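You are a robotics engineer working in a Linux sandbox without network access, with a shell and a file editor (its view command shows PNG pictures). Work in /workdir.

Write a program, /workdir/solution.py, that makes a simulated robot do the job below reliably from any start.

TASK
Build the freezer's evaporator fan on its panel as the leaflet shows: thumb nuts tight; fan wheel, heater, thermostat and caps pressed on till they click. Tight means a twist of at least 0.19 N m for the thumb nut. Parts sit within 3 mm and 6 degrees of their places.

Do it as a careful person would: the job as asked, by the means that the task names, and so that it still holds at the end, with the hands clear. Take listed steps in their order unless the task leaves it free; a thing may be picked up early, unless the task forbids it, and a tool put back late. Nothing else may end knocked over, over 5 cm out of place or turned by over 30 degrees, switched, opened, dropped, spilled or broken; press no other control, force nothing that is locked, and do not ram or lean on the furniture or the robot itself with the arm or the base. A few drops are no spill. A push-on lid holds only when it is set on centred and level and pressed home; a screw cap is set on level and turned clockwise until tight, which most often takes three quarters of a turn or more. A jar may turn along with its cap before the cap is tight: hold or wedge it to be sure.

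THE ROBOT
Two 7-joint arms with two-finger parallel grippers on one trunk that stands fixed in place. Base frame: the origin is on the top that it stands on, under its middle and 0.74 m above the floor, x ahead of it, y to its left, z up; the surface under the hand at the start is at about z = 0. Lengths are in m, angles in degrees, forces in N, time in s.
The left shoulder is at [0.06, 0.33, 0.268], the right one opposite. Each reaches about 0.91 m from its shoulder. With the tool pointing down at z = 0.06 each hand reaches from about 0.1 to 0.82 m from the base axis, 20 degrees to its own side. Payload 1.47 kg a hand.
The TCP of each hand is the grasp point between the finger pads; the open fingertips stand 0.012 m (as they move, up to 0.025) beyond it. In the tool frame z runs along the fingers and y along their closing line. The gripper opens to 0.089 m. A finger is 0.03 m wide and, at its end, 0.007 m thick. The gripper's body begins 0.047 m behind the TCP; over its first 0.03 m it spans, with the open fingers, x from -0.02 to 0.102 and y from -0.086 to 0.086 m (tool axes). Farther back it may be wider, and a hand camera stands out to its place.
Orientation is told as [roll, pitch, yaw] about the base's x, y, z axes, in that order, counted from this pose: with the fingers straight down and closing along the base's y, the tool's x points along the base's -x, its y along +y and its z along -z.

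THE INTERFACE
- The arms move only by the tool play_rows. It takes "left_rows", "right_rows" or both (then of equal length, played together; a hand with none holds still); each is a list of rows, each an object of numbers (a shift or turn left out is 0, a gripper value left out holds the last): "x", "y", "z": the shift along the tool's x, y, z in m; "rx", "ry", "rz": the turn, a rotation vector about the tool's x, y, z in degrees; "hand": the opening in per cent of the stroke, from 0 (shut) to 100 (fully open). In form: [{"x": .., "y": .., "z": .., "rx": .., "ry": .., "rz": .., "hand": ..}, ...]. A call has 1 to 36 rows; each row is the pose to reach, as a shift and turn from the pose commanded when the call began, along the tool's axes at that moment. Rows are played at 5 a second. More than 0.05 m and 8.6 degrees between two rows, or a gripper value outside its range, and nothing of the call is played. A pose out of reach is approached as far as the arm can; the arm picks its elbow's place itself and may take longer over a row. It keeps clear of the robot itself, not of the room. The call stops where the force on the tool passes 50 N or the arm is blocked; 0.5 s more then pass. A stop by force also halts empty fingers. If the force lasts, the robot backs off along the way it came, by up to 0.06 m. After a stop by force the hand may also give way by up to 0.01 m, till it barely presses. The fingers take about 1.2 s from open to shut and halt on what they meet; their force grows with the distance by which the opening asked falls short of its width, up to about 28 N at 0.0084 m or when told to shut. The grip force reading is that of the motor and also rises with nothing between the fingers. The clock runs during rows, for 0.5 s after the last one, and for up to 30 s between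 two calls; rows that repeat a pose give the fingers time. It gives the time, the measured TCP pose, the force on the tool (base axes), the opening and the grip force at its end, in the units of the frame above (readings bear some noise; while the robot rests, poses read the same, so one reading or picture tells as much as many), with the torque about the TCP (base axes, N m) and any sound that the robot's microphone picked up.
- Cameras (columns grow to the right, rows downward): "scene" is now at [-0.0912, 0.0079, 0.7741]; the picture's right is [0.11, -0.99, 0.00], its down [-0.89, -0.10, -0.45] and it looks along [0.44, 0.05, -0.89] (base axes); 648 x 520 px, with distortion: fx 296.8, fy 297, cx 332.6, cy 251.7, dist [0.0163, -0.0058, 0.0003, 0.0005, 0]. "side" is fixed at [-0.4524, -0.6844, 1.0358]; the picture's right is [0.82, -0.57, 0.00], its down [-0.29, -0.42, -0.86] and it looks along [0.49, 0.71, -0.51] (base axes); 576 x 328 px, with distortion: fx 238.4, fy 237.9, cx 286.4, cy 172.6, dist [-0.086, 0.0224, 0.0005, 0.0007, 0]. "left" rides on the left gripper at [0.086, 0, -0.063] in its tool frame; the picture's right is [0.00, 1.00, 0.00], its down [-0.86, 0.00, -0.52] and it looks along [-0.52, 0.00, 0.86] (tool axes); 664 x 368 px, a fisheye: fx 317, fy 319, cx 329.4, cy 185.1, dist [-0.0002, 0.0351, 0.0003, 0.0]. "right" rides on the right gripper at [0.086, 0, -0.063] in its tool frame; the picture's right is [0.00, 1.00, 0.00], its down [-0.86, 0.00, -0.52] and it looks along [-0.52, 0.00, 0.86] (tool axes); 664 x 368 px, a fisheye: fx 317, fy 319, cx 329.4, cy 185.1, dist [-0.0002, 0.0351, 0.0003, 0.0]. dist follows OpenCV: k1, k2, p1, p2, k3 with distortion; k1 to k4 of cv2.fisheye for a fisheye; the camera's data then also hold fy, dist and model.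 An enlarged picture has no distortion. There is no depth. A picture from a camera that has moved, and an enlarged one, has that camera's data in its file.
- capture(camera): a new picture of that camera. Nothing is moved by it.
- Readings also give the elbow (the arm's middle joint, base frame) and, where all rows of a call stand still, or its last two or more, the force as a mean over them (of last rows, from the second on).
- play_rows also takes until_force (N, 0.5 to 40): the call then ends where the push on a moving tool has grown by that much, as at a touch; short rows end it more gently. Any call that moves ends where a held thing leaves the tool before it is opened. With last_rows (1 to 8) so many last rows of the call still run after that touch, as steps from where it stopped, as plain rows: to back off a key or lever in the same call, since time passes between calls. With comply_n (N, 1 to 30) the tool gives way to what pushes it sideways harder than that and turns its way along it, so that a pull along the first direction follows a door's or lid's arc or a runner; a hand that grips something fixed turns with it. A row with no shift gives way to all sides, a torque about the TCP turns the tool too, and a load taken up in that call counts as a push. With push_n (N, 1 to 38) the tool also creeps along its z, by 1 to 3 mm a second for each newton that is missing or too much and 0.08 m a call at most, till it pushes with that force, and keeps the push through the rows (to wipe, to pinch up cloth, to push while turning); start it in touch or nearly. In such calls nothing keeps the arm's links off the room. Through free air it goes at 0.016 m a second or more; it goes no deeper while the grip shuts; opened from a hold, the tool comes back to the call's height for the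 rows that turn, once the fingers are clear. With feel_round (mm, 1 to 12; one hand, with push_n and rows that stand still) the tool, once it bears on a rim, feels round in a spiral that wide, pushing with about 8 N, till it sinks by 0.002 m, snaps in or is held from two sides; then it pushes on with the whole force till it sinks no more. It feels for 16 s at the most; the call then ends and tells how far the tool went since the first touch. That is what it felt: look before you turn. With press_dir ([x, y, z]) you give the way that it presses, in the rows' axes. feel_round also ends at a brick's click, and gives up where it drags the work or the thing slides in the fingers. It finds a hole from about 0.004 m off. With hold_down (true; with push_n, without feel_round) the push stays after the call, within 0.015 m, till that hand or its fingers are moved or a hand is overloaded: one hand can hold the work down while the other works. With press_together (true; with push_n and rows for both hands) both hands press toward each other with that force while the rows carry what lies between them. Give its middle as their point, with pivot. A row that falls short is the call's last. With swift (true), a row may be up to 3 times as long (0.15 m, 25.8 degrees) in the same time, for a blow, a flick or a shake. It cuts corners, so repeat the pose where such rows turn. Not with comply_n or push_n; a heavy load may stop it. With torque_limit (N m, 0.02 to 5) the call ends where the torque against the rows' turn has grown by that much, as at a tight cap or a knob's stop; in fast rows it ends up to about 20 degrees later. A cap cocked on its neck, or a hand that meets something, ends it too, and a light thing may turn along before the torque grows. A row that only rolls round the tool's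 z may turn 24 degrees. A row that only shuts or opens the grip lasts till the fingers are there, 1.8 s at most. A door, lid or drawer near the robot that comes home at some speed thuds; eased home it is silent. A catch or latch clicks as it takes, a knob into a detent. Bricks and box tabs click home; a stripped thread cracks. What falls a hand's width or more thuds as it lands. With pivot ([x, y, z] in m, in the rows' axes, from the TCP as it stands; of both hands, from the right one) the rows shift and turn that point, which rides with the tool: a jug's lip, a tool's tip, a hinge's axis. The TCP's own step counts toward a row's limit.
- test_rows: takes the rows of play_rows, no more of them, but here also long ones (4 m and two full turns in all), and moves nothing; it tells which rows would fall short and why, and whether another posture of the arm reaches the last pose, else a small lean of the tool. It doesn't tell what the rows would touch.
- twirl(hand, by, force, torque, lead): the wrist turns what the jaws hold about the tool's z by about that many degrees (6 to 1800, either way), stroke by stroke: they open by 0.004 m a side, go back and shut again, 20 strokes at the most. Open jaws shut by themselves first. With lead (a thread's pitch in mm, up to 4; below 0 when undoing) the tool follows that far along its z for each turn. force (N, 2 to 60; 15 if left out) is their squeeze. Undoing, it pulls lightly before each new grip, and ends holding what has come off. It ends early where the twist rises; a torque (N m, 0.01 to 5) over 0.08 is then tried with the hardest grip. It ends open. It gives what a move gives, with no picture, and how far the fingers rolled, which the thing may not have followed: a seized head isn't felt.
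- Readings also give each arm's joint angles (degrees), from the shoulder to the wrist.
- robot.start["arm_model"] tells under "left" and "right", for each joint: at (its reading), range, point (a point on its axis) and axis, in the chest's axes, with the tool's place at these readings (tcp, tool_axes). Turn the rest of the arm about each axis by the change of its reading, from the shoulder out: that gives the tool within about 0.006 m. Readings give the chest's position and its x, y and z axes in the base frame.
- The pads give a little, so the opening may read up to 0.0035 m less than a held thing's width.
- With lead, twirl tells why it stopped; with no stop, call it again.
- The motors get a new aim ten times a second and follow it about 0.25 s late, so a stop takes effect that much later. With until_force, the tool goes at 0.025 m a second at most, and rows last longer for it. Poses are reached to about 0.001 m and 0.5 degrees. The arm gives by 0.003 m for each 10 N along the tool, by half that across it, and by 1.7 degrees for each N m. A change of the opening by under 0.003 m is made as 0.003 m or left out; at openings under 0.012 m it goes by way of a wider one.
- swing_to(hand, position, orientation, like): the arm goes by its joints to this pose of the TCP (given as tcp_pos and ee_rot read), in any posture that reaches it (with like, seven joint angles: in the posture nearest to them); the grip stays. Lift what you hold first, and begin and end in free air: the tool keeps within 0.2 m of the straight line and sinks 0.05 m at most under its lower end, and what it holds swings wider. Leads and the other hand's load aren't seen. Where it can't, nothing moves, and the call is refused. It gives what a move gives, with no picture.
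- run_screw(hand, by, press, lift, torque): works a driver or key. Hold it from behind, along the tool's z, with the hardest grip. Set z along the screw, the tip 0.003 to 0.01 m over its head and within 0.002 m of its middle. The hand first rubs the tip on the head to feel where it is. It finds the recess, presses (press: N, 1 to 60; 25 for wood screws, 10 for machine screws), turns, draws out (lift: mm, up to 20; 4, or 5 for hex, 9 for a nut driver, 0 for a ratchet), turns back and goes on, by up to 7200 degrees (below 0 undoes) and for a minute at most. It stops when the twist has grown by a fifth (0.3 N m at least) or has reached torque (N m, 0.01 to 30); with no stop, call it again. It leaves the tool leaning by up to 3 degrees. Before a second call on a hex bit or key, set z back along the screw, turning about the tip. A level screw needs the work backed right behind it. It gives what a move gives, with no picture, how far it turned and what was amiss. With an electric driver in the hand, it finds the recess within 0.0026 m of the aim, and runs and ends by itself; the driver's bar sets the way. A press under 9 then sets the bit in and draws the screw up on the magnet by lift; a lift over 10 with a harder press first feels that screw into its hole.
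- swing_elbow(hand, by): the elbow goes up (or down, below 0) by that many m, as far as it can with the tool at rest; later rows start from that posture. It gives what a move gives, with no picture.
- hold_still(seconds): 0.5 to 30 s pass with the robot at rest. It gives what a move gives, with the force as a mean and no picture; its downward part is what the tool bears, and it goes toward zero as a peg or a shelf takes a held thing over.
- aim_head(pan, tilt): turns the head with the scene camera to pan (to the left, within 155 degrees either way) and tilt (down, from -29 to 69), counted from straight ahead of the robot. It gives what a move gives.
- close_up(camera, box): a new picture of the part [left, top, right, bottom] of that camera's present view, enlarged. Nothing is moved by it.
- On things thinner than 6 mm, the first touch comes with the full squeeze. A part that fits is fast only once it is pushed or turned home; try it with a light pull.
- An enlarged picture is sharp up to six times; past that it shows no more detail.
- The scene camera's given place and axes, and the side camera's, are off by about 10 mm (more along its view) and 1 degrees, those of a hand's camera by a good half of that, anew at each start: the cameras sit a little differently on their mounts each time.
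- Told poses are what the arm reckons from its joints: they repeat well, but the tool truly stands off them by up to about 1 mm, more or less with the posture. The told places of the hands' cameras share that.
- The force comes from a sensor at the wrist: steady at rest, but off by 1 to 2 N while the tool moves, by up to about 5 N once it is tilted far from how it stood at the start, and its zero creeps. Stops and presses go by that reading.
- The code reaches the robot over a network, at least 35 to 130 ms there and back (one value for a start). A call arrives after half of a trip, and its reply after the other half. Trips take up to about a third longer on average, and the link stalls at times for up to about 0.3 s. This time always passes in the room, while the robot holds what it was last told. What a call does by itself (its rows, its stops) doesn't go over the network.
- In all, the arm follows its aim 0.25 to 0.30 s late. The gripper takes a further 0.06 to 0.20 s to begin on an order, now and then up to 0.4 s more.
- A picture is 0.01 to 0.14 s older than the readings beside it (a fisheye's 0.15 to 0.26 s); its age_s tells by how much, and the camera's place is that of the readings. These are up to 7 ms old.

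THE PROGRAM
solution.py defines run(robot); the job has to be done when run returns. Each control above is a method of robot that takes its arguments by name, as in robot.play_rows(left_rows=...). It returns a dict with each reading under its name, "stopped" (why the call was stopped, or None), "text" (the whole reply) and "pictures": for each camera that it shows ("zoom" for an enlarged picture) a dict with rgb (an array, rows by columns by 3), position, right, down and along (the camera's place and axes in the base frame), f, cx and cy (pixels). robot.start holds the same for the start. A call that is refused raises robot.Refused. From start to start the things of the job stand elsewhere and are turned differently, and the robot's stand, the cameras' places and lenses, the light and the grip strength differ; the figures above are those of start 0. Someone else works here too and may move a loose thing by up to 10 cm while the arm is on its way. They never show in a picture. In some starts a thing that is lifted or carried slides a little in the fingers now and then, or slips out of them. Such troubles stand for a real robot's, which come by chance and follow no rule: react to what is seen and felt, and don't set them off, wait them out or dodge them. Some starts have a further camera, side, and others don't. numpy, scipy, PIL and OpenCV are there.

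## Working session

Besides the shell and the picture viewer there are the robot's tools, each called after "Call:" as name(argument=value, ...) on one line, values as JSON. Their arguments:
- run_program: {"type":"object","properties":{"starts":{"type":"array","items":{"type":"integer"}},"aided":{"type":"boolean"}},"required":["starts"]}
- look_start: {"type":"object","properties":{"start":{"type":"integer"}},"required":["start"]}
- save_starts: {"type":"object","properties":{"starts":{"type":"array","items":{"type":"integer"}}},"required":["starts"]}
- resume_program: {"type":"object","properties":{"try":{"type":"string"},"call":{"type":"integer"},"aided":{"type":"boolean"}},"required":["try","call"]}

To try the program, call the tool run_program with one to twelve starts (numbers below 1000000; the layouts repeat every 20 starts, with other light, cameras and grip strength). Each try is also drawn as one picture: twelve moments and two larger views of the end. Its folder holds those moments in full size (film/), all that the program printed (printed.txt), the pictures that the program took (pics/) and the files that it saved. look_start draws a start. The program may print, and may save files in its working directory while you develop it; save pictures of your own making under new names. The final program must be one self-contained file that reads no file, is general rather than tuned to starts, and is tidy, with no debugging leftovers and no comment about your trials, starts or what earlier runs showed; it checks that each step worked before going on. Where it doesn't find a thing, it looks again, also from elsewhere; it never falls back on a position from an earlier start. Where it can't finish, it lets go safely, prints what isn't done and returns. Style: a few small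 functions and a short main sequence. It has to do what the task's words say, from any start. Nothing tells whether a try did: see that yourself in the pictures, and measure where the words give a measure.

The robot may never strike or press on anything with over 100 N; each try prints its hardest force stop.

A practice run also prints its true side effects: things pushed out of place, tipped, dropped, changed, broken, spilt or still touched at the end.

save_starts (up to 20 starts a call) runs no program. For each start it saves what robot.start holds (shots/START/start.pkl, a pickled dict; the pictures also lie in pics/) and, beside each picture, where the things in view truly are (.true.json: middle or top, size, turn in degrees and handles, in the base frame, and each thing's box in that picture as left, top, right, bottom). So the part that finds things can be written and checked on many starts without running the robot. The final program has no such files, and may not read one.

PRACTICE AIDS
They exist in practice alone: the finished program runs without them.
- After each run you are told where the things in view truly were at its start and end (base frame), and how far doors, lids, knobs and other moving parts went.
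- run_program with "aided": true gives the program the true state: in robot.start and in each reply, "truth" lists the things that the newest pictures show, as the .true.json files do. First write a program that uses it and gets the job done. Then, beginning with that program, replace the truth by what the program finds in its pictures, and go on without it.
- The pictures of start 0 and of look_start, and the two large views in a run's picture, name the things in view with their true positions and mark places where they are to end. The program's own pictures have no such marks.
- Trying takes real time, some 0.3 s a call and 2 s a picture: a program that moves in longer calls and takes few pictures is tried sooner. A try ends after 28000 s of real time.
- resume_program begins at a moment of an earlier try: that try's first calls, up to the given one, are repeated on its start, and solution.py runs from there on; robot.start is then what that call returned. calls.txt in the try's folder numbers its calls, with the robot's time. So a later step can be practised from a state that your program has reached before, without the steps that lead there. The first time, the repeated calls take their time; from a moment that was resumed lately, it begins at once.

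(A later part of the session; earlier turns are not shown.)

Call:
run_program(starts=[18,19,20,21,22,23,24,25], aided=true)

```text
start 18: the program ran to its end; ended at 2102 s after 958 calls; force stops 0; side effects: none; picture: runs/049_start18/film.png
truly, at the start (base frame, m): fan panel middle [0.238, 0.031, 0.073], turned 152.0 degrees; motor bush middle [0.351, 0.425, 0.011], turned -96.0 degrees; motor bush middle [0.345, 0.367, 0.011], turned -96.0 degrees; fan motor middle [0.371, 0.279, 0.053], turned -96.0 degrees; long spacer middle [0.411, 0.421, 0.032], turned -96.0 degrees; long spacer middle [0.406, 0.366, 0.032], turned -96.0 degrees; motor strap middle [0.23, 0.318, 0.009], turned -96.0 degrees; fan guard middle [0.426, -0.24, 0.012], turned -90.0 degrees; red grommet middle [0.306, -0.313, 0.01], turned -134.0 degrees; red grommet middle [0.234, -0.318, 0.01], turned -23.0 degrees; red grommet middle [0.271, -0.298, 0.01], turned -90.0 degrees; red grommet middle [0.335, -0.35, 0.01], turned -128.0 degrees; thumb nut middle [0.293, 0.427, 0.011], turned -96.0 degrees; thumb nut middle [0.237, 0.433, 0.011], turned -96.0 degrees; evaporator fan wheel middle [0.27, -0.214, 0.019], turned -90.0 degrees; push cap middle [0.288, 0.342, 0.014], turned -96.0 degrees
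truly, at the end (base frame, m): fan panel middle [0.238, 0.031, 0.073], turned 152.0 degrees; motor bush middle [0.287, 0.006, 0.061], turned 124.0 degrees; motor bush middle [0.286, 0.006, 0.019], turned -145.0 degrees; fan motor middle [0.28, -0.007, 0.063], turned 152.0 degrees; long spacer middle [0.246, 0.027, 0.04], turned 146.0 degrees; long spacer middle [0.327, -0.017, 0.04], turned -84.0 degrees; motor strap middle [0.286, 0.005, 0.073], turned -28.0 degrees; fan guard middle [0.286, 0.005, 0.136], turned -29.0 degrees; red grommet middle [0.373, 0.031, 0.122], turned -97.0 degrees; red grommet middle [0.2, -0.021, 0.122], turned -101.0 degrees; red grommet middle [0.312, -0.081, 0.122], turned 12.0 degrees; red grommet middle [0.26, 0.092, 0.122], turned 25.0 degrees; thumb nut middle [0.246, 0.027, 0.084], turned 105.0 degrees; thumb nut middle [0.327, -0.017, 0.084], turned 51.0 degrees; evaporator fan wheel middle [0.286, 0.006, 0.108], turned -118.0 degrees; push cap middle [0.312, -0.082, 0.142], turned -153.0 degrees
DROPS {4: 'low', 6: 'path', 7: 'over', 14: 'path', 15: 'high'}
[194] strap: the part is not where it was
[257] thumb nut: the part slipped out of the fingers
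[369] thumb nut: the part lies otherwise than it seemed
[396] thumb nut: the part lies otherwise than it seemed
[414] thumb nut: the part slipped out of the fingers
[422] thumb nut: the part is not on its seat
[714] grommet: the part slipped out of the fingers
[728] grommet: the part is not on its seat
[803] guard: the part slipped out of the fingers
[957] The fan is built.

start 19: the program ran to its end; ended at 2367 s after 906 calls; force stops 0; side effects: none; picture: runs/049_start19/film.png
truly, at the start (base frame, m): fan panel middle [0.276, 0.163, 0.073], turned 169.0 degrees; motor bush middle [0.332, 0.557, 0.011], turned -85.0 degrees; motor bush middle [0.337, 0.5, 0.011], turned -85.0 degrees; fan motor middle [0.378, 0.418, 0.053], turned -85.0 degrees; long spacer middle [0.392, 0.564, 0.032], turned -85.0 degrees; long spacer middle [0.397, 0.51, 0.032], turned -85.0 degrees; motor strap middle [0.233, 0.43, 0.009], turned -85.0 degrees; fan guard middle [0.426, -0.14, 0.012], turned -90.0 degrees; red grommet middle [0.314, -0.232, 0.01], turned -27.0 degrees; red grommet middle [0.307, -0.272, 0.01], turned -16.0 degrees; red grommet middle [0.241, -0.197, 0.01], turned -5.0 degrees; red grommet middle [0.372, -0.029, 0.006], turned 93.0 degrees; thumb nut middle [0.275, 0.549, 0.011], turned -85.0 degrees; thumb nut middle [0.219, 0.545, 0.011], turned -85.0 degrees; evaporator fan wheel middle [0.27, -0.114, 0.019], turned -90.0 degrees; push cap middle [0.285, 0.465, 0.014], turned -85.0 degrees
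truly, at the end (base frame, m): fan panel middle [0.276, 0.162, 0.073], turned 169.0 degrees; motor bush middle [0.331, 0.151, 0.061], turned -161.0 degrees; motor bush middle [0.331, 0.151, 0.019], turned -136.0 degrees; fan motor middle [0.328, 0.137, 0.063], turned 168.0 degrees; long spacer middle [0.286, 0.161, 0.04], turned 155.0 degrees; long spacer middle [0.375, 0.142, 0.04], turned -88.0 degrees; motor strap middle [0.331, 0.151, 0.073], turned 169.0 degrees; fan guard middle [0.33, 0.151, 0.136], turned -102.0 degrees; red grommet middle [0.406, 0.202, 0.122], turned 92.0 degrees; red grommet middle [0.381, 0.077, 0.122], turned -118.0 degrees; red grommet middle [0.28, 0.227, 0.122], turned 52.0 degrees; red grommet middle [0.255, 0.101, 0.122], turned -29.0 degrees; thumb nut middle [0.375, 0.143, 0.084], turned 161.0 degrees; thumb nut middle [0.285, 0.16, 0.084], turned -69.0 degrees; evaporator fan wheel middle [0.331, 0.151, 0.108], turned -11.0 degrees; push cap middle [0.377, 0.162, 0.14], turned 52.0 degrees
DROPS {0: 'low', 10: 'lift', 15: 'low', 17: 'path'}
[47] spacer: the part slipped out of the fingers
[465] heater: the part slipped out of the fingers
[653] guard: the part slipped out of the fingers
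[712] cap: the part slipped out of the fingers
[778] cap: things no longer lie as they did
[799] cap: things no longer lie as they did
[805] cap: things no longer lie as they did
[813] cap: the arm can't get there
[813] cap: the arm can't get there
[816] cap: things no longer lie as they did
[819] cap: things no longer lie as they did
[831] cap: the part is not where it was
[833] cap: the arm can't get there
[834] cap: the arm can't get there
[842] cap: things no longer lie as they did
[854] cap: the arm can't get there
[854] cap: the arm can't get there
[854] cap: the arm can't get there
[854] cap: the arm can't get there
[873] cap: the arm can't get there
[873] cap: the arm can't get there
[876] cap: things no longer lie as they did
[882] cap: things no longer lie as they did
[895] cap: things no longer lie as they did
[904] cap: the arm can't get there
[905] cap: the arm can't get there
[905] cap: the arm can't get there
[905] cap: the arm can't get there
[906] FAILED 19 the cap could not be put on
[906] The fan is built.

start 20: the program ran to its end; ended at 2048 s after 947 calls; force stops 0; side effects: none; picture: runs/049_start20/film.png
truly, at the start (base frame, m): fan panel middle [0.262, 0.03, 0.073], turned 167.0 degrees; motor bush middle [0.341, 0.46, 0.011], turned -89.0 degrees; motor bush middle [0.343, 0.402, 0.011], turned -89.0 degrees; fan motor middle [0.379, 0.318, 0.053], turned -89.0 degrees; long spacer middle [0.401, 0.463, 0.032], turned -89.0 degrees; long spacer middle [0.403, 0.408, 0.032], turned -89.0 degrees; motor strap middle [0.234, 0.339, 0.009], turned -89.0 degrees; fan guard middle [0.426, -0.24, 0.012], turned -90.0 degrees; red grommet middle [0.41, -0.338, 0.01], turned 13.0 degrees; red grommet middle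 [0.311, -0.341, 0.01], turned -90.0 degrees; red grommet middle [0.238, -0.292, 0.01], turned 40.0 degrees; red grommet middle [0.249, -0.36, 0.01], turned 146.0 degrees; thumb nut middle [0.283, 0.455, 0.011], turned -89.0 degrees; thumb nut middle [0.227, 0.454, 0.011], turned -89.0 degrees; evaporator fan wheel middle [0.27, -0.214, 0.019], turned -90.0 degrees; push cap middle [0.288, 0.37, 0.014], turned -89.0 degrees
truly, at the end (base frame, m): fan panel middle [0.262, 0.03, 0.073], turned 167.0 degrees; motor bush middle [0.317, 0.018, 0.061], turned 148.0 degrees; motor bush middle [0.316, 0.018, 0.019], turned -172.0 degrees; fan motor middle [0.313, 0.005, 0.063], turned 167.0 degrees; long spacer middle [0.271, 0.028, 0.04], turned 129.0 degrees; long spacer middle [0.361, 0.007, 0.04], turned 158.0 degrees; motor strap middle [0.316, 0.017, 0.073], turned 167.0 degrees; fan guard middle [0.315, 0.018, 0.136], turned -103.0 degrees; red grommet middle [0.393, 0.065, 0.122], turned 0.0 degrees; red grommet middle [0.239, -0.03, 0.122], turned 115.0 degrees; red grommet middle [0.269, 0.095, 0.122], turned -34.0 degrees; thumb nut middle [0.361, 0.007, 0.084], turned 156.0 degrees; thumb nut middle [0.271, 0.028, 0.084], turned 52.0 degrees; evaporator fan wheel middle [0.316, 0.018, 0.108], turned -103.0 degrees; push cap middle [0.363, -0.06, 0.142], turned -142.0 degrees; push cap middle [0.393, 0.065, 0.142], turned -171.0 degrees
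DROPS {1: 'path', 10: 'path', 11: 'high', 12: 'path', 15: 'path', 18: 'lift', 19: 'lift'}
[72] spacer: the part slipped out of the fingers
[79] spacer: the part sits askew
[83] spacer: things no longer lie as they did
[446] heater: the part slipped out of the fingers
[448] heater: the arm can't get there
[448] heater: the arm can't get there
[448] heater: the arm can't get there
[448] heater: the arm can't get there
[456] heater: the part is not on its seat
[458] heater: the arm can't get there
[459] heater: the arm can't get there
[459] heater: the arm can't get there
[459] heater: the arm can't get there
[467] heater: the part is not on its seat
[469] heater: the arm can't get there
[470] heater: the arm can't get there
[470] heater: the arm can't get there
[470] heater: the arm can't get there
[478] heater: the part is not on its seat
[480] heater: the arm can't get there
[481] heater: the arm can't get there
[481] heater: the arm can't get there
[481] heater: the arm can't get there
[489] heater: the part is not on its seat
[491] heater: the arm can't get there
[492] heater: the arm can't get there
[492] heater: the arm can't get there
[492] heater: the arm can't get there
[500] heater: the part is not on its seat
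[502] heater: the arm can't get there
[503] heater: the arm can't get there
[503] heater: the arm can't get there
[503] FAILED 10 the heater could not be put on
[528] grommet: the part slipped out of the fingers
[561] grommet: the part slipped out of the fingers
[575] grommet: the part is not on its seat
[709] guard: the part slipped out of the fingers
[717] guard: the part is not on its seat
[849] cap: the part slipped out of the fingers
[908] cap: the part slipped out of the fingers
[946] The fan is built.

start 21: the program ran to its end; ended at 1755 s after 834 calls; force stops 0; side effects: none; picture: runs/049_start21/film.png
truly, at the start (base frame, m): fan panel middle [0.266, 0.055, 0.073], turned 13.0 degrees; motor bush middle [0.375, 0.446, 0.011], turned -90.0 degrees; motor bush middle [0.375, 0.388, 0.011], turned -90.0 degrees; fan motor middle [0.41, 0.303, 0.053], turned -90.0 degrees; long spacer middle [0.435, 0.449, 0.032], turned -90.0 degrees; long spacer middle [0.435, 0.394, 0.032], turned -90.0 degrees; motor strap middle [0.266, 0.327, 0.009], turned -90.0 degrees; fan guard middle [0.426, -0.24, 0.012], turned -90.0 degrees; red grommet middle [0.31, -0.384, 0.01], turned 134.0 degrees; red grommet middle [0.334, -0.336, 0.01], turned 144.0 degrees; red grommet middle [0.259, -0.298, 0.01], turned -132.0 degrees; red grommet middle [0.307, -0.3, 0.01], turned -101.0 degrees; thumb nut middle [0.317, 0.443, 0.011], turned -90.0 degrees; thumb nut middle [0.261, 0.442, 0.011], turned -90.0 degrees; evaporator fan wheel middle [0.27, -0.214, 0.019], turned -90.0 degrees; push cap middle [0.32, 0.358, 0.014], turned -90.0 degrees
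truly, at the end (base frame, m): fan panel middle [0.265, 0.055, 0.073], turned 13.0 degrees; motor bush middle [0.211, 0.042, 0.061], turned 34.0 degrees; motor bush middle [0.212, 0.043, 0.019], turned 44.0 degrees; fan motor middle [0.209, 0.056, 0.063], turned 14.0 degrees; long spacer middle [0.167, 0.031, 0.04], turned 128.0 degrees; long spacer middle [0.257, 0.053, 0.04], turned 134.0 degrees; motor strap middle [0.212, 0.042, 0.073], turned 14.0 degrees; fan guard middle [0.212, 0.043, 0.136], turned 13.0 degrees; red grommet middle [0.26, 0.12, 0.122], turned 7.0 degrees; red grommet middle [0.289, -0.005, 0.122], turned 96.0 degrees; red grommet middle [0.135, 0.09, 0.122], turned 176.0 degrees; red grommet middle [0.165, -0.034, 0.122], turned 96.0 degrees; thumb nut middle [0.167, 0.032, 0.084], turned -176.0 degrees; thumb nut middle [0.257, 0.053, 0.084], turned -101.0 degrees; evaporator fan wheel middle [0.212, 0.042, 0.108], turned 13.0 degrees; push cap middle [0.135, 0.09, 0.142], turned -106.0 degrees
DROPS {0: 'lift', 2: 'over', 6: 'path', 9: 'high', 15: 'over'}
[40] spacer: the part slipped out of the fingers
[128] bush: the part slipped out of the fingers
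[142] bush: the part sits askew
[294] thumb nut: the part slipped out of the fingers
[467] thermostat: the part slipped out of the fingers
[630] grommet: the part is not where it was
[700] guard: the part slipped out of the fingers
[833] The fan is built.

start 22: the program ran to its end; ended at 3373 s after 1262 calls; force stops 2, the hardest at 72 N; side effects: none; picture: runs/049_start22/film.png
truly, at the start (base frame, m): fan panel middle [0.232, 0.028, 0.073], turned -170.0 degrees; motor bush middle [0.363, 0.401, 0.011], turned -101.0 degrees; motor bush middle [0.352, 0.344, 0.011], turned -101.0 degrees; fan motor middle [0.37, 0.255, 0.053], turned -101.0 degrees; long spacer middle [0.423, 0.392, 0.032], turned -101.0 degrees; long spacer middle [0.412, 0.338, 0.032], turned -101.0 degrees; motor strap middle [0.233, 0.306, 0.009], turned -101.0 degrees; fan guard middle [0.426, -0.24, 0.012], turned -90.0 degrees; red grommet middle [0.294, -0.334, 0.01], turned -153.0 degrees; red grommet middle [0.319, -0.397, 0.01], turned -119.0 degrees; red grommet middle [0.374, -0.338, 0.01], turned -23.0 degrees; red grommet middle [0.279, -0.389, 0.01], turned -7.0 degrees; thumb nut middle [0.306, 0.409, 0.011], turned -101.0 degrees; thumb nut middle [0.251, 0.42, 0.011], turned -101.0 degrees; evaporator fan wheel middle [0.27, -0.214, 0.019], turned -90.0 degrees; push cap middle [0.293, 0.325, 0.014], turned -101.0 degrees
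truly, at the end (base frame, m): fan panel middle [0.232, 0.028, 0.073], turned -170.0 degrees; motor bush middle [0.286, 0.038, 0.061], turned 170.0 degrees; motor bush middle [0.287, 0.038, 0.019], turned -161.0 degrees; fan motor middle [0.289, 0.024, 0.063], turned -170.0 degrees; long spacer middle [0.241, 0.03, 0.04], turned -179.0 degrees; long spacer middle [0.332, 0.046, 0.04], turned -160.0 degrees; motor strap middle [0.287, 0.038, 0.073], turned -170.0 degrees; fan guard middle [0.286, 0.038, 0.136], turned -80.0 degrees; red grommet middle [0.235, -0.036, 0.122], turned -42.0 degrees; thumb nut middle [0.329, 0.088, 0.019], turned -155.0 degrees; thumb nut middle [0.332, 0.046, 0.084], turned 82.0 degrees; evaporator fan wheel middle [0.185, -0.164, 0.024], turned -179.0 degrees; push cap middle [0.361, -0.013, 0.142], turned -120.0 degrees; push cap middle [0.338, 0.113, 0.142], turned -149.0 degrees; push cap middle [0.235, -0.036, 0.142], turned 60.0 degrees; push cap middle [0.212, 0.09, 0.142], turned -120.0 degrees
the part is not on its seat
[315] thumb nut: the part lies otherwise than it seemed
[316] thumb nut: the arm can't get there
[317] thumb nut: the arm can't get there
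[325] thumb nut: the fingers did not get to the part
[330] thumb nut: things no longer lie as they did
[367] thumb nut: the part is not where it was
[403] thumb nut: the part is not where it was
[427] thumb nut: the arm can't get there
[427] thumb nut: the arm can't get there
[430] thumb nut: things no longer lie as they did
[433] thumb nut: things no longer lie as they did
[441] thumb nut: the arm can't get there
[441] thumb nut: the arm can't get there
[444] thumb nut: things no longer lie as they did
[447] thumb nut: things no longer lie as they did
[449] thumb nut: the arm can't get there
[449] thumb nut: the arm can't get there
[452] thumb nut: things no longer lie as they did
[461] thumb nut: the part lies otherwise than it seemed
[463] thumb nut: the arm can't get there
[463] thumb nut: the arm can't get there
[466] thumb nut: things no longer lie as they did
[488] thumb nut: the part is not where it was
[505] thumb nut: the fingers did not get to the part
[506] FAILED 7 the thumb nut could not be put on
[524] fan wheel: the part slipped out of the fingers
[532] fan wheel: the part is not on its seat
[545] fan wheel: the fingers missed the part
[557] fan wheel: the fingers missed the part
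[570] fan wheel: the fingers missed the part
[583] fan wheel: the fingers missed the part
[595] fan wheel: the fingers missed the part
[607] fan wheel: the fingers missed the part
[620] fan wheel: the fingers missed the part
[633] fan wheel: the fingers missed the part
[645] fan wheel: the fingers missed the part
[657] fan wheel: the fingers missed the part
[670] fan wheel: the fingers missed the part
[683] fan wheel: the fingers missed the part
[695] fan wheel: the fingers missed the part
[707] fan wheel: the fingers missed the part
[720] fan wheel: the fingers missed the part
[733] fan wheel: the fingers missed the part
[745] fan wheel: the fingers missed the part
[757] fan wheel: the fingers missed the part
[770] fan wheel: the fingers missed the part
[783] fan wheel: the fingers missed the part
[795] fan wheel: the fingers missed the part
[807] fan wheel: the fingers missed the part
[820] fan wheel: the fingers missed the part
[822] FAILED 8 the fan wheel could not be put on
[885] heater: the part slipped out of the fingers
[1080] guard: the part slipped out of the fingers
[1261] The fan is built.

start 23: the program ran to its end; ended at 723 s after 312 calls; force stops 0; side effects: none; picture: runs/049_start23/film.png
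truly, at the start (base frame, m): fan panel middle [0.294, 0.031, 0.073], turned -87.0 degrees; motor bush middle [0.312, 0.434, 0.011], turned -81.0 degrees; motor bush middle [0.321, 0.377, 0.011], turned -81.0 degrees; fan motor middle [0.367, 0.298, 0.053], turned -81.0 degrees; long spacer middle [0.371, 0.445, 0.032], turned -81.0 degrees; long spacer middle [0.379, 0.39, 0.032], turned -81.0 degrees; motor strap middle [0.221, 0.301, 0.009], turned -81.0 degrees; fan guard middle [0.376, -0.24, 0.012], turned -90.0 degrees; red grommet middle [0.251, -0.379, 0.01], turned -62.0 degrees; red grommet middle [0.238, -0.332, 0.01], turned -115.0 degrees; red grommet middle [0.221, -0.298, 0.01], turned -90.0 degrees; red grommet middle [0.184, -0.296, 0.01], turned 157.0 degrees; thumb nut middle [0.255, 0.422, 0.011], turned -81.0 degrees; thumb nut middle [0.2, 0.414, 0.011], turned -81.0 degrees; evaporator fan wheel middle [0.22, -0.214, 0.019], turned -90.0 degrees; push cap middle [0.271, 0.339, 0.014], turned -81.0 degrees
truly, at the end (base frame, m): fan panel middle [0.294, 0.031, 0.073], turned -87.0 degrees; motor bush middle [0.291, 0.086, 0.019], turned -98.0 degrees; motor bush middle [0.299, 0.162, 0.023], turned -51.0 degrees; fan motor middle [0.305, 0.087, 0.063], turned -86.0 degrees; long spacer middle [0.294, 0.041, 0.04], turned -138.0 degrees; long spacer middle [0.288, 0.133, 0.04], turned -48.0 degrees; motor strap middle [0.22, 0.301, 0.009], turned -81.0 degrees; fan guard middle [0.382, -0.239, 0.012], turned -85.0 degrees; red grommet middle [0.251, -0.379, 0.01], turned -62.0 degrees; red grommet middle [0.238, -0.332, 0.01], turned -115.0 degrees; red grommet middle [0.221, -0.298, 0.01], turned -90.0 degrees; red grommet middle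 [0.184, -0.296, 0.01], turned 157.0 degrees; thumb nut middle [0.254, 0.423, 0.011], turned -81.0 degrees; thumb nut middle [0.199, 0.414, 0.011], turned -82.0 degrees; evaporator fan wheel middle [0.22, -0.214, 0.019], turned -90.0 degrees; push cap middle [0.27, 0.339, 0.014], turned -82.0 degrees
DROPS {2: 'path', 10: 'path', 11: 'high', 12: 'path', 15: 'low', 18: 'path'}
[112] bush: the part slipped out of the fingers
[126] bush: the part is not on its seat
[191] bush: things no longer lie as they did
[194] bush: things no longer lie as they did
[197] bush: things no longer lie as they did
[197] bush: the arm can't get there
[197] bush: the arm can't get there
[206] bush: things no longer lie as they did
[214] bush: things no longer lie as they did
[218] bush: things no longer lie as they did
[222] bush: things no longer lie as they did
[228] bush: the part is not where it was
[240] bush: the fingers missed the part
[246] bush: things no longer lie as they did
[247] bush: the arm can't get there
[247] bush: the arm can't get there
[255] bush: things no longer lie as they did
[264] bush: things no longer lie as they did
[268] bush: things no longer lie as they did
[271] bush: things no longer lie as they did
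[274] bush: things no longer lie as they did
[278] bush: things no longer lie as they did
[287] bush: things no longer lie as they did
[293] bush: the part is not where it was
[303] bush: things no longer lie as they did
[310] bush: the part lies otherwise than it seemed
[311] FAILED 4 the bush could not be put on
[311] Stopped: the bush could not be put on. Not put on: bush, strap, thumb nut, thumb nut, fan wheel, thermostat, heater, grommet, grommet, grommet, grommet, guard, cap, cap, cap, cap

start 24: the program ran to its end; ended at 1010 s after 382 calls; force stops 0; side effects: none; picture: runs/049_start24/film.png
truly, at the start (base frame, m): fan panel middle [0.384, 0.032, 0.073], turned -78.0 degrees; motor bush middle [0.325, 0.436, 0.011], turned -90.0 degrees; motor bush middle [0.325, 0.378, 0.011], turned -90.0 degrees; fan motor middle [0.359, 0.294, 0.053], turned -90.0 degrees; long spacer middle [0.385, 0.439, 0.032], turned -90.0 degrees; long spacer middle [0.385, 0.384, 0.032], turned -90.0 degrees; motor strap middle [0.215, 0.318, 0.009], turned -90.0 degrees; fan guard middle [0.426, -0.24, 0.012], turned -90.0 degrees; red grommet middle [0.308, -0.38, 0.01], turned 131.0 degrees; red grommet middle [0.396, -0.347, 0.01], turned 144.0 degrees; red grommet middle [0.238, -0.317, 0.01], turned 81.0 degrees; red grommet middle [0.271, -0.341, 0.01], turned -90.0 degrees; thumb nut middle [0.267, 0.433, 0.011], turned -90.0 degrees; thumb nut middle [0.211, 0.433, 0.011], turned -90.0 degrees; evaporator fan wheel middle [0.27, -0.214, 0.019], turned -90.0 degrees; push cap middle [0.27, 0.348, 0.014], turned -90.0 degrees
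truly, at the end (base frame, m): fan panel middle [0.384, 0.032, 0.073], turned -78.0 degrees; motor bush middle [0.382, 0.121, 0.023], turned -169.0 degrees; motor bush middle [0.373, 0.085, 0.019], turned 162.0 degrees; fan motor middle [0.387, 0.088, 0.063], turned -78.0 degrees; long spacer middle [0.382, 0.041, 0.04], turned -140.0 degrees; long spacer middle [0.363, 0.131, 0.04], turned -89.0 degrees; motor strap middle [0.214, 0.319, 0.009], turned -90.0 degrees; fan guard middle [0.426, -0.24, 0.012], turned -90.0 degrees; red grommet middle [0.308, -0.38, 0.01], turned 131.0 degrees; red grommet middle [0.396, -0.347, 0.01], turned 144.0 degrees; red grommet middle [0.238, -0.317, 0.01], turned 81.0 degrees; red grommet middle [0.271, -0.341, 0.01], turned -90.0 degrees; thumb nut middle [0.266, 0.434, 0.011], turned -90.0 degrees; thumb nut middle [0.21, 0.434, 0.011], turned -90.0 degrees; evaporator fan wheel middle [0.27, -0.214, 0.019], turned -90.0 degrees; push cap middle [0.269, 0.349, 0.014], turned -90.0 degrees
DROPS {4: 'path', 6: 'path', 14: 'lift', 15: 'over', 18: 'path'}
[172] bush: the part slipped out of the fingers
[186] bush: the part is not on its seat
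[190] bush: the arm can't get there
[191] bush: the arm can't get there
[191] bush: the arm can't get there
[191] bush: the arm can't get there
[206] bush: the part is not on its seat
[213] bush: things no longer lie as they did
[228] bush: the part is not on its seat
[237] bush: things no longer lie as they did
[238] bush: the arm can't get there
[238] bush: the arm can't get there
[241] bush: things no longer lie as they did
[244] bush: things no longer lie as they did
[252] bush: things no longer lie as they did
[268] bush: the part is not on its seat
[284] bush: things no longer lie as they did
[287] bush: things no longer lie as they did
[296] bush: things no longer lie as they did
[302] bush: the arm can't get there
[302] bush: the arm can't get there
[305] bush: things no longer lie as they did
[320] bush: the part is not on its seat
[339] bush: things no longer lie as they did
[340] bush: the arm can't get there
[340] bush: the arm can't get there
[346] bush: the part lies otherwise than it seemed
[350] bush: things no longer lie as they did
[365] bush: the part is not on its seat
[382] bush: the arm can't get there
[382] FAILED 4 the bush could not be put on
[382] Stopped: the bush could not be put on. Not put on: bush, strap, thumb nut, thumb nut, fan wheel, thermostat, heater, grommet, grommet, grommet, grommet, guard, cap, cap, cap, cap

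start 25: the program ran to its end; ended at 2223 s after 1012 calls; force stops 0; side effects: pressed on freezer with the arm or base; picture: runs/049_start25/film.png
truly, at the start (base frame, m): fan panel middle [0.356, 0.07, 0.073], turned -176.0 degrees; motor bush middle [0.343, 0.432, 0.011], turned -84.0 degrees; motor bush middle [0.349, 0.374, 0.011], turned -84.0 degrees; fan motor middle [0.391, 0.293, 0.053], turned -84.0 degrees; long spacer middle [0.403, 0.44, 0.032], turned -84.0 degrees; long spacer middle [0.408, 0.385, 0.032], turned -84.0 degrees; motor strap middle [0.245, 0.304, 0.009], turned -84.0 degrees; fan guard middle [0.426, -0.24, 0.012], turned -90.0 degrees; red grommet middle [0.277, -0.288, 0.01], turned 59.0 degrees; red grommet middle [0.237, -0.339, 0.01], turned 177.0 degrees; red grommet middle [0.368, -0.345, 0.01], turned 121.0 degrees; red grommet middle [0.271, -0.341, 0.01], turned -90.0 degrees; thumb nut middle [0.286, 0.423, 0.011], turned -84.0 degrees; thumb nut middle [0.23, 0.418, 0.011], turned -84.0 degrees; evaporator fan wheel middle [0.27, -0.214, 0.019], turned -90.0 degrees; push cap middle [0.297, 0.339, 0.014], turned -84.0 degrees
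truly, at the end (base frame, m): fan panel middle [0.356, 0.07, 0.073], turned -176.0 degrees; motor bush middle [0.412, 0.074, 0.061], turned -150.0 degrees; motor bush middle [0.412, 0.074, 0.019], turned -60.0 degrees; fan motor middle [0.413, 0.061, 0.063], turned -176.0 degrees; long spacer middle [0.365, 0.07, 0.04], turned -154.0 degrees; long spacer middle [0.458, 0.077, 0.04], turned -40.0 degrees; motor strap middle [0.412, 0.074, 0.073], turned -176.0 degrees; fan guard middle [0.411, 0.073, 0.136], turned -86.0 degrees; red grommet middle [0.471, 0.142, 0.122], turned -109.0 degrees; red grommet middle [0.343, 0.134, 0.122], turned -70.0 degrees; red grommet middle [0.48, 0.014, 0.122], turned -5.0 degrees; red grommet middle [0.351, 0.005, 0.122], turned 76.0 degrees; thumb nut middle [0.457, 0.077, 0.084], turned 8.0 degrees; thumb nut middle [0.365, 0.07, 0.084], turned 49.0 degrees; evaporator fan wheel middle [0.412, 0.075, 0.108], turned -85.0 degrees; push cap middle [0.343, 0.133, 0.142], turned -160.0 degrees
DROPS {1: 'low', 6: 'path', 7: 'over', 9: 'path', 12: 'path', 15: 'path'}
[77] spacer: the part slipped out of the fingers
[244] thumb nut: the part slipped out of the fingers
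[321] thumb nut: the part slipped out of the fingers
[328] thumb nut: the part is not on its seat
[484] thermostat: things no longer lie as they did
[507] thermostat: the part slipped out of the fingers
[674] grommet: the part slipped out of the fingers
[689] grommet: the part is not on its seat
[839] guard: the part slipped out of the fingers
[841] guard: the arm can't get there
[1011] The fan is built.
```

```bash
cd /workdir; cat dev/lg.sh; grep -nE "DROP|TRUTH|PRINT|CROWD|SEEN|REFUSED" runs/049_start20/log.txt | awk -F'[][ ]' '$2>=440 && $2<=462' | cut -c1-220 | head -30; echo; grep -E "DROP|TRUTH|PRINT|CROWD|SEEN|REFUSED|=====" runs/049_start25/log.txt | cut -c1-200 | tail -70
```

```text
#!/bin/sh
# lg.sh run from to : compact log between call numbers
awk -v a=$2 -v b=$3 '{n=substr($1,2)+0; if(n>=a&&n<=b) print}' /workdir/runs/$1/log.txt | sed 's/  */ /g; s/play_rows //; s/ [0-9]*s\]/]/; s/\[ /[/g; s/{.until_force.: \([0-9]*\)}/uf\1/; s/stopped in row \([0-9]*\) ([a-z]* hand):/r\1/; s/PANEL_DETAILS/P/; s/left //; s/right //' | cut -c1-${4:-150}
628:[441 1050s] CROWD 2 dislike 4 lean 0
630:[442 1052s] DROP 10 heater path [ 71.05  64.71 225.53   0.12   0.23   0.11]
635:[446 1057s] PRINT heater: the part slipped out of the fingers
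636:[447 1057s] SEEN heater tilt 0 78@[144.   4.  17.] 78@[144.   4.  17.] 46@[131.  -6.  18.]
637:[447 1057s] TRUTH
639:[448 1067s] PRINT heater: the arm can't get there
640:[448 1067s] PRINT heater: the arm can't get there
641:[448 1067s] PRINT heater: the arm can't get there
642:[448 1067s] PRINT heater: the arm can't get there
643:[449 1067s] TRUTH
646:[452 1079s] CROWD 2 dislike 4 lean 0
653:[456 1087s] PRINT heater: the part is not on its seat
655:[458 1091s] SEEN heater tilt 0 73@[145.   5.  18.] 73@[145.   5.  18.] 47@[159.  14.  19.] 41@[132.  -3.  12.]
656:[458 1091s] TRUTH
657:[458 1091s] PRINT heater: the arm can't get there
659:[459 1102s] PRINT heater: the arm can't get there
660:[459 1102s] PRINT heater: the arm can't get there
661:[459 1102s] PRINT heater: the arm can't get there
662:[460 1102s] TRUTH

[542 1441s] CROWD 1 dislike 0 lean 0
[543 1441s] TRUTH
[546 1451s] SEEN thermostat tilt 0 214@[ 311. -222.    5.]
[546 1451s] SEEN thermostat tilt 30 88@[ 312. -225.    8.]
[553 1468s] CROWD 26 dislike 1 lean 0
[570 1490s] ===== 10 heater
[573 1495s] CROWD 19 dislike 0 lean 0
[584 1510s] CROWD 2 dislike 4 lean 0
[601 1530s] ===== 11 grommet
[608 1545s] CROWD 1 dislike 0 lean 0
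[624 1570s] CROWD 11 dislike 2 lean 1
[642 1590s] ===== 12 grommet
[649 1604s] CROWD 2 dislike 0 lean 0
[665 1630s] CROWD 12 dislike 2 lean 2
[666 1632s] DROP 12 grommet path [ -5.18 149.24 218.53   0.14   0.04 -49.7 ]
[674 1646s] PRINT grommet: the part slipped out of the fingers
[678 1654s] CROWD 10 dislike 2 lean 0
[689 1672s] PRINT grommet: the part is not on its seat
[691 1679s] TRUTH [471, 142, 122]/0 [237, -339, 10]/0 [368, -345, 10]/0 [317, -189, 11]/90
[694 1694s] CROWD 2 dislike 0 lean 0
[695 1694s] TRUTH [471, 142, 122]/0 [237, -339, 10]/0 [368, -345, 10]/0 [317, -189, 11]/90
[698 1707s] SEEN grommet tilt 0 207@[ 367. -346.    4.]
[698 1707s] SEEN grommet tilt 90 47@[ 368. -345.    4.]
[705 1724s] CROWD 10 dislike 2 lean 0
[723 1743s] ===== 13 grommet
[736 1766s] CROWD 2 dislike 0 lean 0
[737 1766s] SEEN grommet tilt 90 14@[ 316. -190.    4.] 9@[ 316. -190.    4.]
[737 1766s] TRUTH [471, 142, 122]/0 [237, -339, 10]/0 [480, 14, 122]/0 [317, -189, 11]/90
[740 1779s] SEEN grommet tilt 0 206@[ 236. -340.    5.]
[740 1779s] SEEN grommet tilt 90 57@[ 238. -338.    3.]
[752 1804s] CROWD 11 dislike 2 lean 0
[770 1824s] ===== 14 grommet
[772 1827s] CROWD 10 dislike 40 lean 20
[773 1827s] TRUTH [471, 142, 122]/0 [343, 134, 122]/0 [480, 14, 122]/0 [317, -189, 11]/90
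[776 1836s] SEEN grommet tilt 90 202@[ 317. -190.    4.]
[782 1850s] CROWD 120 dislike 0 lean 60
[789 1864s] SEEN grommet tilt 0 27@[ 400. -363.    4.]
[789 1864s] SEEN grommet tilt 30 19@[ 398. -363.    4.]
[789 1864s] SEEN grommet tilt 90 10@[ 399. -361.    4.]
[789 1864s] TRUTH [471, 142, 122]/0 [343, 134, 122]/0 [480, 14, 122]/0 [400, -363, 10]/0
[791 1876s] CROWD 1 dislike 0 lean 0
[792 1876s] TRUTH [471, 142, 122]/0 [343, 134, 122]/0 [480, 14, 122]/0 [400, -363, 10]/0
[795 1885s] SEEN grommet tilt 0 207@[ 399. -363.    4.]
[795 1885s] SEEN grommet tilt 90 68@[ 401. -362.    3.]
[802 1900s] CROWD 11 dislike 4 lean 0
[820 1919s] ===== 15 guard
[822 1923s] CROWD 1 dislike 0 lean 0
[834 1938s] CROWD 1 dislike 4 lean 0
[835 1940s] DROP 15 guard path [  1.68  80.83 212.78  -0.21   0.16 179.9 ]
[839 1946s] PRINT guard: the part slipped out of the fingers
[840 1946s] SEEN guard tilt 0 363@[415.  -4.  61.] 382@[415.  -5.  59.]
[840 1946s] TRUTH [414, -10, 62]/53
[841 1978s] PRINT guard: the arm can't get there
[843 1987s] CROWD 1 dislike 0 lean 53
[844 1987s] TRUTH [414, -10, 62]/53
[856 2015s] CROWD 1 dislike 4 lean 0
[876 2039s] ===== 16 cap
[879 2048s] CROWD 1 dislike 0 lean 0
[880 2048s] SEEN cap tilt 0 36@[308. 254.   4.]
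[890 2065s] CROWD 23 dislike 2 lean 0
[908 2085s] ===== 17 cap
[910 2091s] CROWD 2 dislike 0 lean 0
[921 2106s] CROWD 19 dislike 2 lean 0
[939 2126s] ===== 18 cap
[941 2131s] CROWD 1 dislike 0 lean 0
[952 2145s] CROWD 21 dislike 6 lean 0
[970 2165s] ===== 19 cap
[977 2176s] CROWD 1 dislike 0 lean 0
[993 2200s] CROWD 22 dislike 2 lean 0
[1011 2220s] PRINT The fan is built.
```

View /workdir/runs/049_start25/film.png

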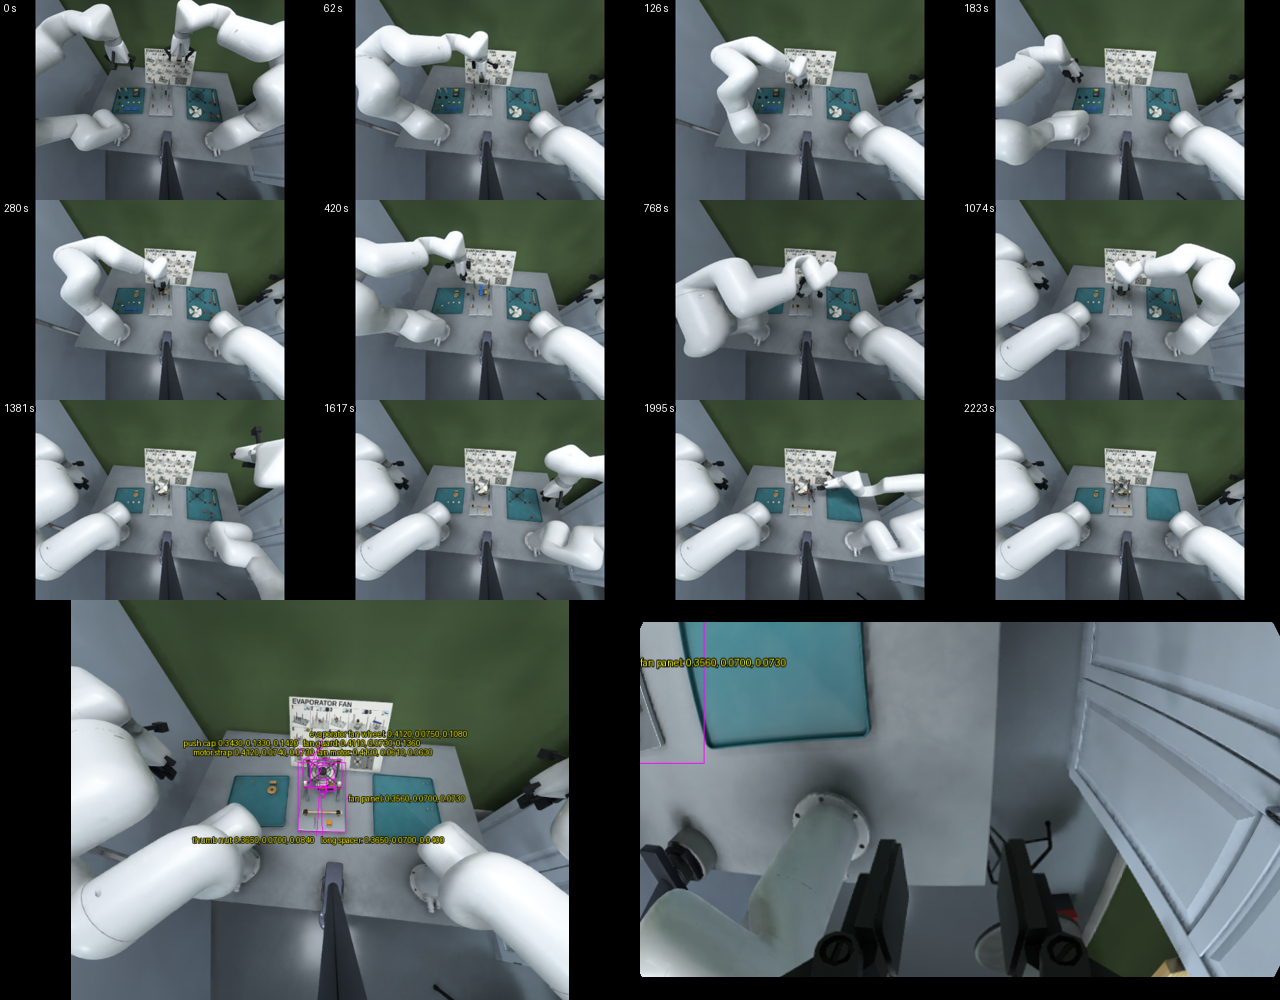

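```bash
cd /workdir && sh dev/lg.sh 049_start25 500 545 210 | grep -v " fit "; echo ...; sh dev/lg.sh 049_start25 778 790 210 | grep -v " fit "; echo ...; sh dev/lg.sh 049_start25 839 858 210 | grep -v " fit "; cat runs/049_start25/printed.txt | tail -5
```

```text
[500] swing_to [412.7 -329.7 437. ] [-0.3, 49.8, 179.8] F [0.0, 2.4, -3.0] gap 22.8 [0 -60 0 150 0 40 0] hardest press of base, trunk or arm so far: 173 N
[501] swing_to [243.4 30.6 244.8] [0.1, 0.7, -25.6] F [-0.1, -0.1, -0.1] gap 22.8 [66 -13 -3 128 0 65 -91] hardest press of base, trunk or arm so far: 173 N
[502] CROWD 28 dislike 1 lean 1
[503] [243.6 -86.6 245.2] [0.1, 0.7, -25.8] F [-0.2, 0.0, -0.3] gap 22.8 hardest press of base, trunk or arm so far: 173 N
[503] DROP 9 thermostat path [179.36 146.54 210.37 -0.09 -0.1 -119.95]
[504] [243.7 -86.6 245.2] [0.1, 0.7, -25.8] F [-0.2, 0.0, -0.2] gap 26.4 heard: thud hardest press of base, trunk or arm so far: 173 N
[505] hold_still {'seconds': 0.5} [243.7 -86.6 245.2] [0.1, 0.7, -25.8] F [-0.2, 0.0, -0.2] gap 26.4 hardest press of base, trunk or arm so far: 173 N
[506] [243.7 -86.6 245.2] [0.1, 0.7, -25.8] F [-0.2, 0.1, -0.1] gap 0.0 hardest press of base, trunk or arm so far: 173 N
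[507] [243.7 -86.6 245.1] [0.1, 0.7, -25.8] F [-0.2, 0.1, -0.1] gap 28.8 hardest press of base, trunk or arm so far: 173 N
[507] PRINT thermostat: the part slipped out of the fingers
[508] SEEN thermostat tilt 90 23@[261. -107. -0.] 11@[262. -109. 0.]
[508] TRUTH
[509] swing_to [273.9 -121.1 245.4] [0.0, -19.9, 131.3] F [-0.5, -0.1, 0.6] gap 28.8 [70 -41 -34 146 -1 69 93] hardest press of base, trunk or arm so far: 173 N
[510] CROWD 2 dislike 40 lean 20
[511] TRUTH
[512] [273.7 -121. 245.2] [0.0, -19.9, 131.3] F [-0.5, 0.0, 0.7] gap 32.1 hardest press of base, trunk or arm so far: 173 N
[513] uf8 [273.4 -120.3 69.3] [0.1, -19.9, 131.8] F [-0.4, -0.2, 0.7] gap 32.1 hardest press of base, trunk or arm so far: 173 N
[514] SEEN thermostat tilt 90 222@[260. -106. 1.]
[515] uf6 [264.1 -110.1 30.5] [0.0, -19.9, 131.8] F [-0.3, -0.2, 0.6] gap 32.1 hardest press of base, trunk or arm so far: 173 N
[516] [264. -110.2 30.4] [0.0, -19.9, 131.8] F [-0.6, -0.1, 0.6] gap 22.8 hardest press of base, trunk or arm so far: 173 N
[517] uf9 [263.7 -109.9 50.1] [0.0, -19.9, 131.8] F [-0.3, -0.1, 0.2] gap 22.8 hardest press of base, trunk or arm so far: 173 N
[518] [263.4 -109.7 245.1] [-0.1, -20.1, 131.7] F [-0.4, -0.1, 0.4] gap 22.8 hardest press of base, trunk or arm so far: 173 N
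[519] swing_to [412.4 -330.2 437.4] [0.4, 50.0, -179.9] F [0.1, 2.4, -3.3] gap 22.8 [0 -60 0 150 0 40 0] hardest press of base, trunk or arm so far: 173 N
[520] swing_to [433. -320.4 529.4] [-73.9, 37.2, 115.6] F [0.0, 3.8, -4.6] gap 22.8 [0 -60 0 150 49 20 0] hardest press of base, trunk or arm so far: 173 N
[521] swing_to [432.8 -330.6 537.6] [-92.6, -9.3, 107.3] F [-0.4, 4.8, -5.3] gap 22.8 [0 -60 0 150 99 17 1] hardest press of base, trunk or arm so far: 173 N
[522] swing_to [431.1 -348.7 511.1] [-103.9, -53.6, 107.2] F [-0.2, 4.9, -6.0] gap 22.8 [-1 -60 1 151 143 11 3] hardest press of base, trunk or arm so far: 173 N
[523] swing_to [350.2 -394.6 359.3] [-36.1, -54.5, 30.7] F [0.2, 3.0, -4.1] gap 22.8 [2 -60 0 150 157 -30 4] hardest press of base, trunk or arm so far: 173 N
[524] swing_to [218.4 -210.8 245.1] [0.2, 59.9, -179.5] F [0.1, 2.9, -3.6] gap 22.8 [38 -59 57 163 162 -48 -88] hardest press of base, trunk or arm so far: 173 N
[525] test hand would fall short: row 2, 3, 4, 5, 6, 7, 8 (row 2: the arm would meet the robot's body; short by 0.011 m and 0.0 degrees; another posture of the arm reaches the last pose)
[526] swing_to [350.3 -395. 360. ] [-35.6, -54.4, 30.4] F [0.0, 3.0, -4.1] gap 22.8 [2 -60 0 150 158 -31 2] hardest press of base, trunk or arm so far: 173 N
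[527] swing_to [431.4 -348.3 511.1] [-104.2, -53.8, 107.4] F [-0.2, 5.0, -6.1] gap 22.8 [1 -60 -1 150 146 10 -2] hardest press of base, trunk or arm so far: 173 N
[528] swing_to [433.4 -330.5 537.5] [-92.8, -9.6, 107.4] F [0.0, 4.6, -5.3] gap 22.8 [-1 -60 0 150 99 18 1] hardest press of base, trunk or arm so far: 173 N
[529] swing_to [433.5 -320.2 528.8] [-74.0, 37.2, 115.4] F [-0.1, 3.9, -4.2] gap 22.8 [0 -60 0 150 50 20 0] hardest press of base, trunk or arm so far: 173 N
[530] swing_to [412.6 -330.3 436.9] [-0.2, 50.1, 179.9] F [-0.2, 2.1, -2.8] gap 22.8 [0 -60 0 150 0 40 0] hardest press of base, trunk or arm so far: 173 N
[531] swing_to [290. -304.6 244.8] [-0.2, 60.3, -104.9] F [-0.4, 2.0, -1.0] gap 22.8 [22 -81 -65 165 -4 69 -80] hardest press of base, trunk or arm so far: 173 N
[532] CROWD 129 dislike 0 lean 60
[533] [308.3 -238.2 59.5] [-0.1, 60.1, -105.0] F [-0.4, 2.0, -1.0] gap 22.8 hardest press of base, trunk or arm so far: 173 N
[534] uf4 [308.9 -238. 29.3] [-0.1, 60.2, -105.0] F [-0.4, 1.9, -0.8] gap 22.8 hardest press of base, trunk or arm so far: 173 N r17 TOUCH
[535] [308.8 -237.9 29.3] [-0.1, 60.2, -105.0] F [-0.5, 2.0, -1.0] gap 29.1 hardest press of base, trunk or arm so far: 173 N
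[536] [297. -280.6 54.6] [-0.1, 60.2, -105.0] F [-0.5, 1.9, -0.9] gap 29.1 hardest press of base, trunk or arm so far: 173 N
[537] [297.1 -279.7 245.1] [-0.1, 60.1, -105.0] F [-0.6, 1.9, -0.9] gap 29.1 hardest press of base, trunk or arm so far: 173 N
[538] swing_to [316.2 -210.8 245.3] [0.1, 0.0, -180.0] F [0.0, 0.3, -0.2] gap 29.1 [24 -39 0 148 0 71 25] hardest press of base, trunk or arm so far: 173 N
[539] SEEN thermostat tilt 0 22@[310. -223. 4.] 22@[310. -223. 4.]
[539] SEEN thermostat tilt 30 16@[306. -223. 3.] 16@[306. -223. 3.]
[539] TRUTH
[540] swing_to [239.7 -520.4 300.1] [-0.1, 0.1, -179.9] F [-0.2, 0.3, -0.4] gap 29.1 [-48 -44 1 141 1 82 -48] hardest press of base, trunk or arm so far: 173 N
[541] swing_to [310.9 -222.5 245.1] [0.1, -0.1, 120.2] F [-0.9, 0.9, -0.3] gap 32.1 [66 27 -1 78 0 75 6] hardest press of base, trunk or arm so far: 173 N
[542] CROWD 1 dislike 0 lean 0
[543] TRUTH
[544] [309.7 -223.6 245.1] [0.1, -0.1, 120.2] F [-0.8, 0.9, -0.3] gap 32.1 hardest press of base, trunk or arm so far: 173 N
[545] uf8 [310.5 -221.3 77.5] [0.1, -0.1, 120.2] F [-0.8, 0.8, -0.2] gap 32.1 hardest press of base, trunk or arm so far: 173 N
...
[778] [320.4 -186.5 33.9] [-0.3, -20.1, -136.4] F [-0.3, 0.0, 0.1] gap 14.4 hardest press of base, trunk or arm so far: 173 N
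[779] uf9 [320.3 -186.6 53.5] [-0.3, -20.0, -136.4] F [-0.4, -0.1, 0.2] gap 14.4 hardest press of base, trunk or arm so far: 173 N
[780] [319.5 -186.2 245.5] [0.0, -20.2, -136.4] F [-0.5, 0.3, 0.2] gap 14.4 hardest press of base, trunk or arm so far: 173 N
[781] swing_to [398.6 -451.8 244.8] [0.0, 60.2, -90.2] F [-0.7, 2.0, 0.2] gap 14.4 [61 -62 -87 119 -3 86 -100] hardest press of base, trunk or arm so far: 173 N
[782] CROWD 120 dislike 0 lean 60
[783] [398.9 -382. 59.4] [-0.2, 60.0, -90.1] F [-0.8, 1.8, -0.1] gap 14.4 hardest press of base, trunk or arm so far: 173 N
[784] uf4 [399.2 -382.7 29.5] [-0.1, 60.0, -90.2] F [-0.6, 1.9, 0.6] gap 11.7 hardest press of base, trunk or arm so far: 173 N r18 TOUCH
[785] [399.1 -382.8 29.5] [-0.1, 59.9, -90.1] F [-0.7, 1.8, 0.2] gap 21.6 hardest press of base, trunk or arm so far: 173 N
[786] [398.4 -425.8 54.6] [-0.1, 59.9, -90.1] F [-1.0, 2.0, 0.0] gap 21.6 hardest press of base, trunk or arm so far: 173 N
[787] [398.2 -425.8 245. ] [-0.1, 59.9, -90.2] F [-1.0, 1.8, -0.2] gap 21.6 hardest press of base, trunk or arm so far: 173 N
[788] swing_to [399. -353.7 244.8] [-0.1, 0.0, 179.8] F [-0.4, 0.1, 0.3] gap 21.6 [-4 -26 0 139 0 67 -4] hardest press of base, trunk or arm so far: 173 N
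[789] SEEN grommet tilt 0 27@[400. -363. 4.]
[789] SEEN grommet tilt 30 19@[398. -363. 4.]
[789] SEEN grommet tilt 90 10@[399. -361. 4.]
[789] TRUTH [471, 142, 122]/0 [343, 134, 122]/0 [480, 14, 122]/0 [400, -363, 10]/0
[790] swing_to [399.4 -362.9 245.3] [-0.1, 0.0, 180.0] F [-0.6, 0.4, 0.4] gap 21.6 [-4 -26 -1 139 0 67 -5] hardest press of base, trunk or arm so far: 173 N
...
[839] [414.9 -7.9 244.6] [-0.3, 0.3, -160.9] F [-0.4, 0.6, 0.6] gap 36.0 hardest press of base, trunk or arm so far: 173 N
[839] PRINT guard: the part slipped out of the fingers
[840] SEEN guard tilt 0 363@[415. -4. 61.] 382@[415. -5. 59.]
[840] TRUTH [414, -10, 62]/53
[841] swing_to [240. -519.4 299.8] [0.1, -0.1, -179.8] F [-0.4, 0.4, 0.6] gap 36.0 [-48 -44 1 142 1 82 -47] hardest press of base, trunk or arm so far: 173 N
[841] PRINT guard: the arm can't get there
[842] swing_to [413.4 -82.3 245.4] [-49.0, 23.4, -161.6] F [-1.0, 1.4, 0.5] gap 36.0 [92 -53 -71 148 -1 30 -8] hardest press of base, trunk or arm so far: 173 N
[843] CROWD 1 dislike 0 lean 53
[844] TRUTH [414, -10, 62]/53
[845] [413.5 -82.5 245.5] [-49.0, 23.5, -161.6] F [-0.8, 1.4, 0.4] gap 38.7 hardest press of base, trunk or arm so far: 173 N
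[846] uf8 [413.4 -83.4 118.5] [-49.0, 23.5, -161.6] F [-0.8, 1.6, 0.3] gap 38.7 hardest press of base, trunk or arm so far: 173 N
[848] uf6 [414.2 -30.7 77.9] [-49.0, 23.5, -161.6] F [-0.9, 1.6, 0.3] gap 38.7 hardest press of base, trunk or arm so far: 173 N
[849] [414.1 -30.8 77.7] [-49.0, 23.5, -161.6] F [-0.9, 1.3, 0.3] gap 30.3 hardest press of base, trunk or arm so far: 173 N
[852] uf9 [413.9 -31. 80.5] [-48.9, 23.5, -161.6] F [-0.8, 1.5, -0.5] gap 30.3 hardest press of base, trunk or arm so far: 173 N
[853] uf9 [414.4 -30.8 202.9] [-48.9, 23.5, -161.6] F [-0.9, 1.5, -0.7] gap 30.3 hardest press of base, trunk or arm so far: 173 N
[854] [414. -30.4 245.1] [-48.8, 23.5, -161.6] F [-0.8, 1.7, -0.6] gap 30.3 hardest press of base, trunk or arm so far: 173 N
[855] swing_to [411.3 73.8 244.9] [-0.3, -0.2, -146.2] F [-0.5, 0.6, -0.5] gap 30.3 [47 12 2 99 0 69 15] hardest press of base, trunk or arm so far: 173 N
[856] CROWD 1 dislike 4 lean 0
[674] grommet: the part slipped out of the fingers
[689] grommet: the part is not on its seat
[839] guard: the part slipped out of the fingers
[841] guard: the arm can't get there
[1011] The fan is built.
```

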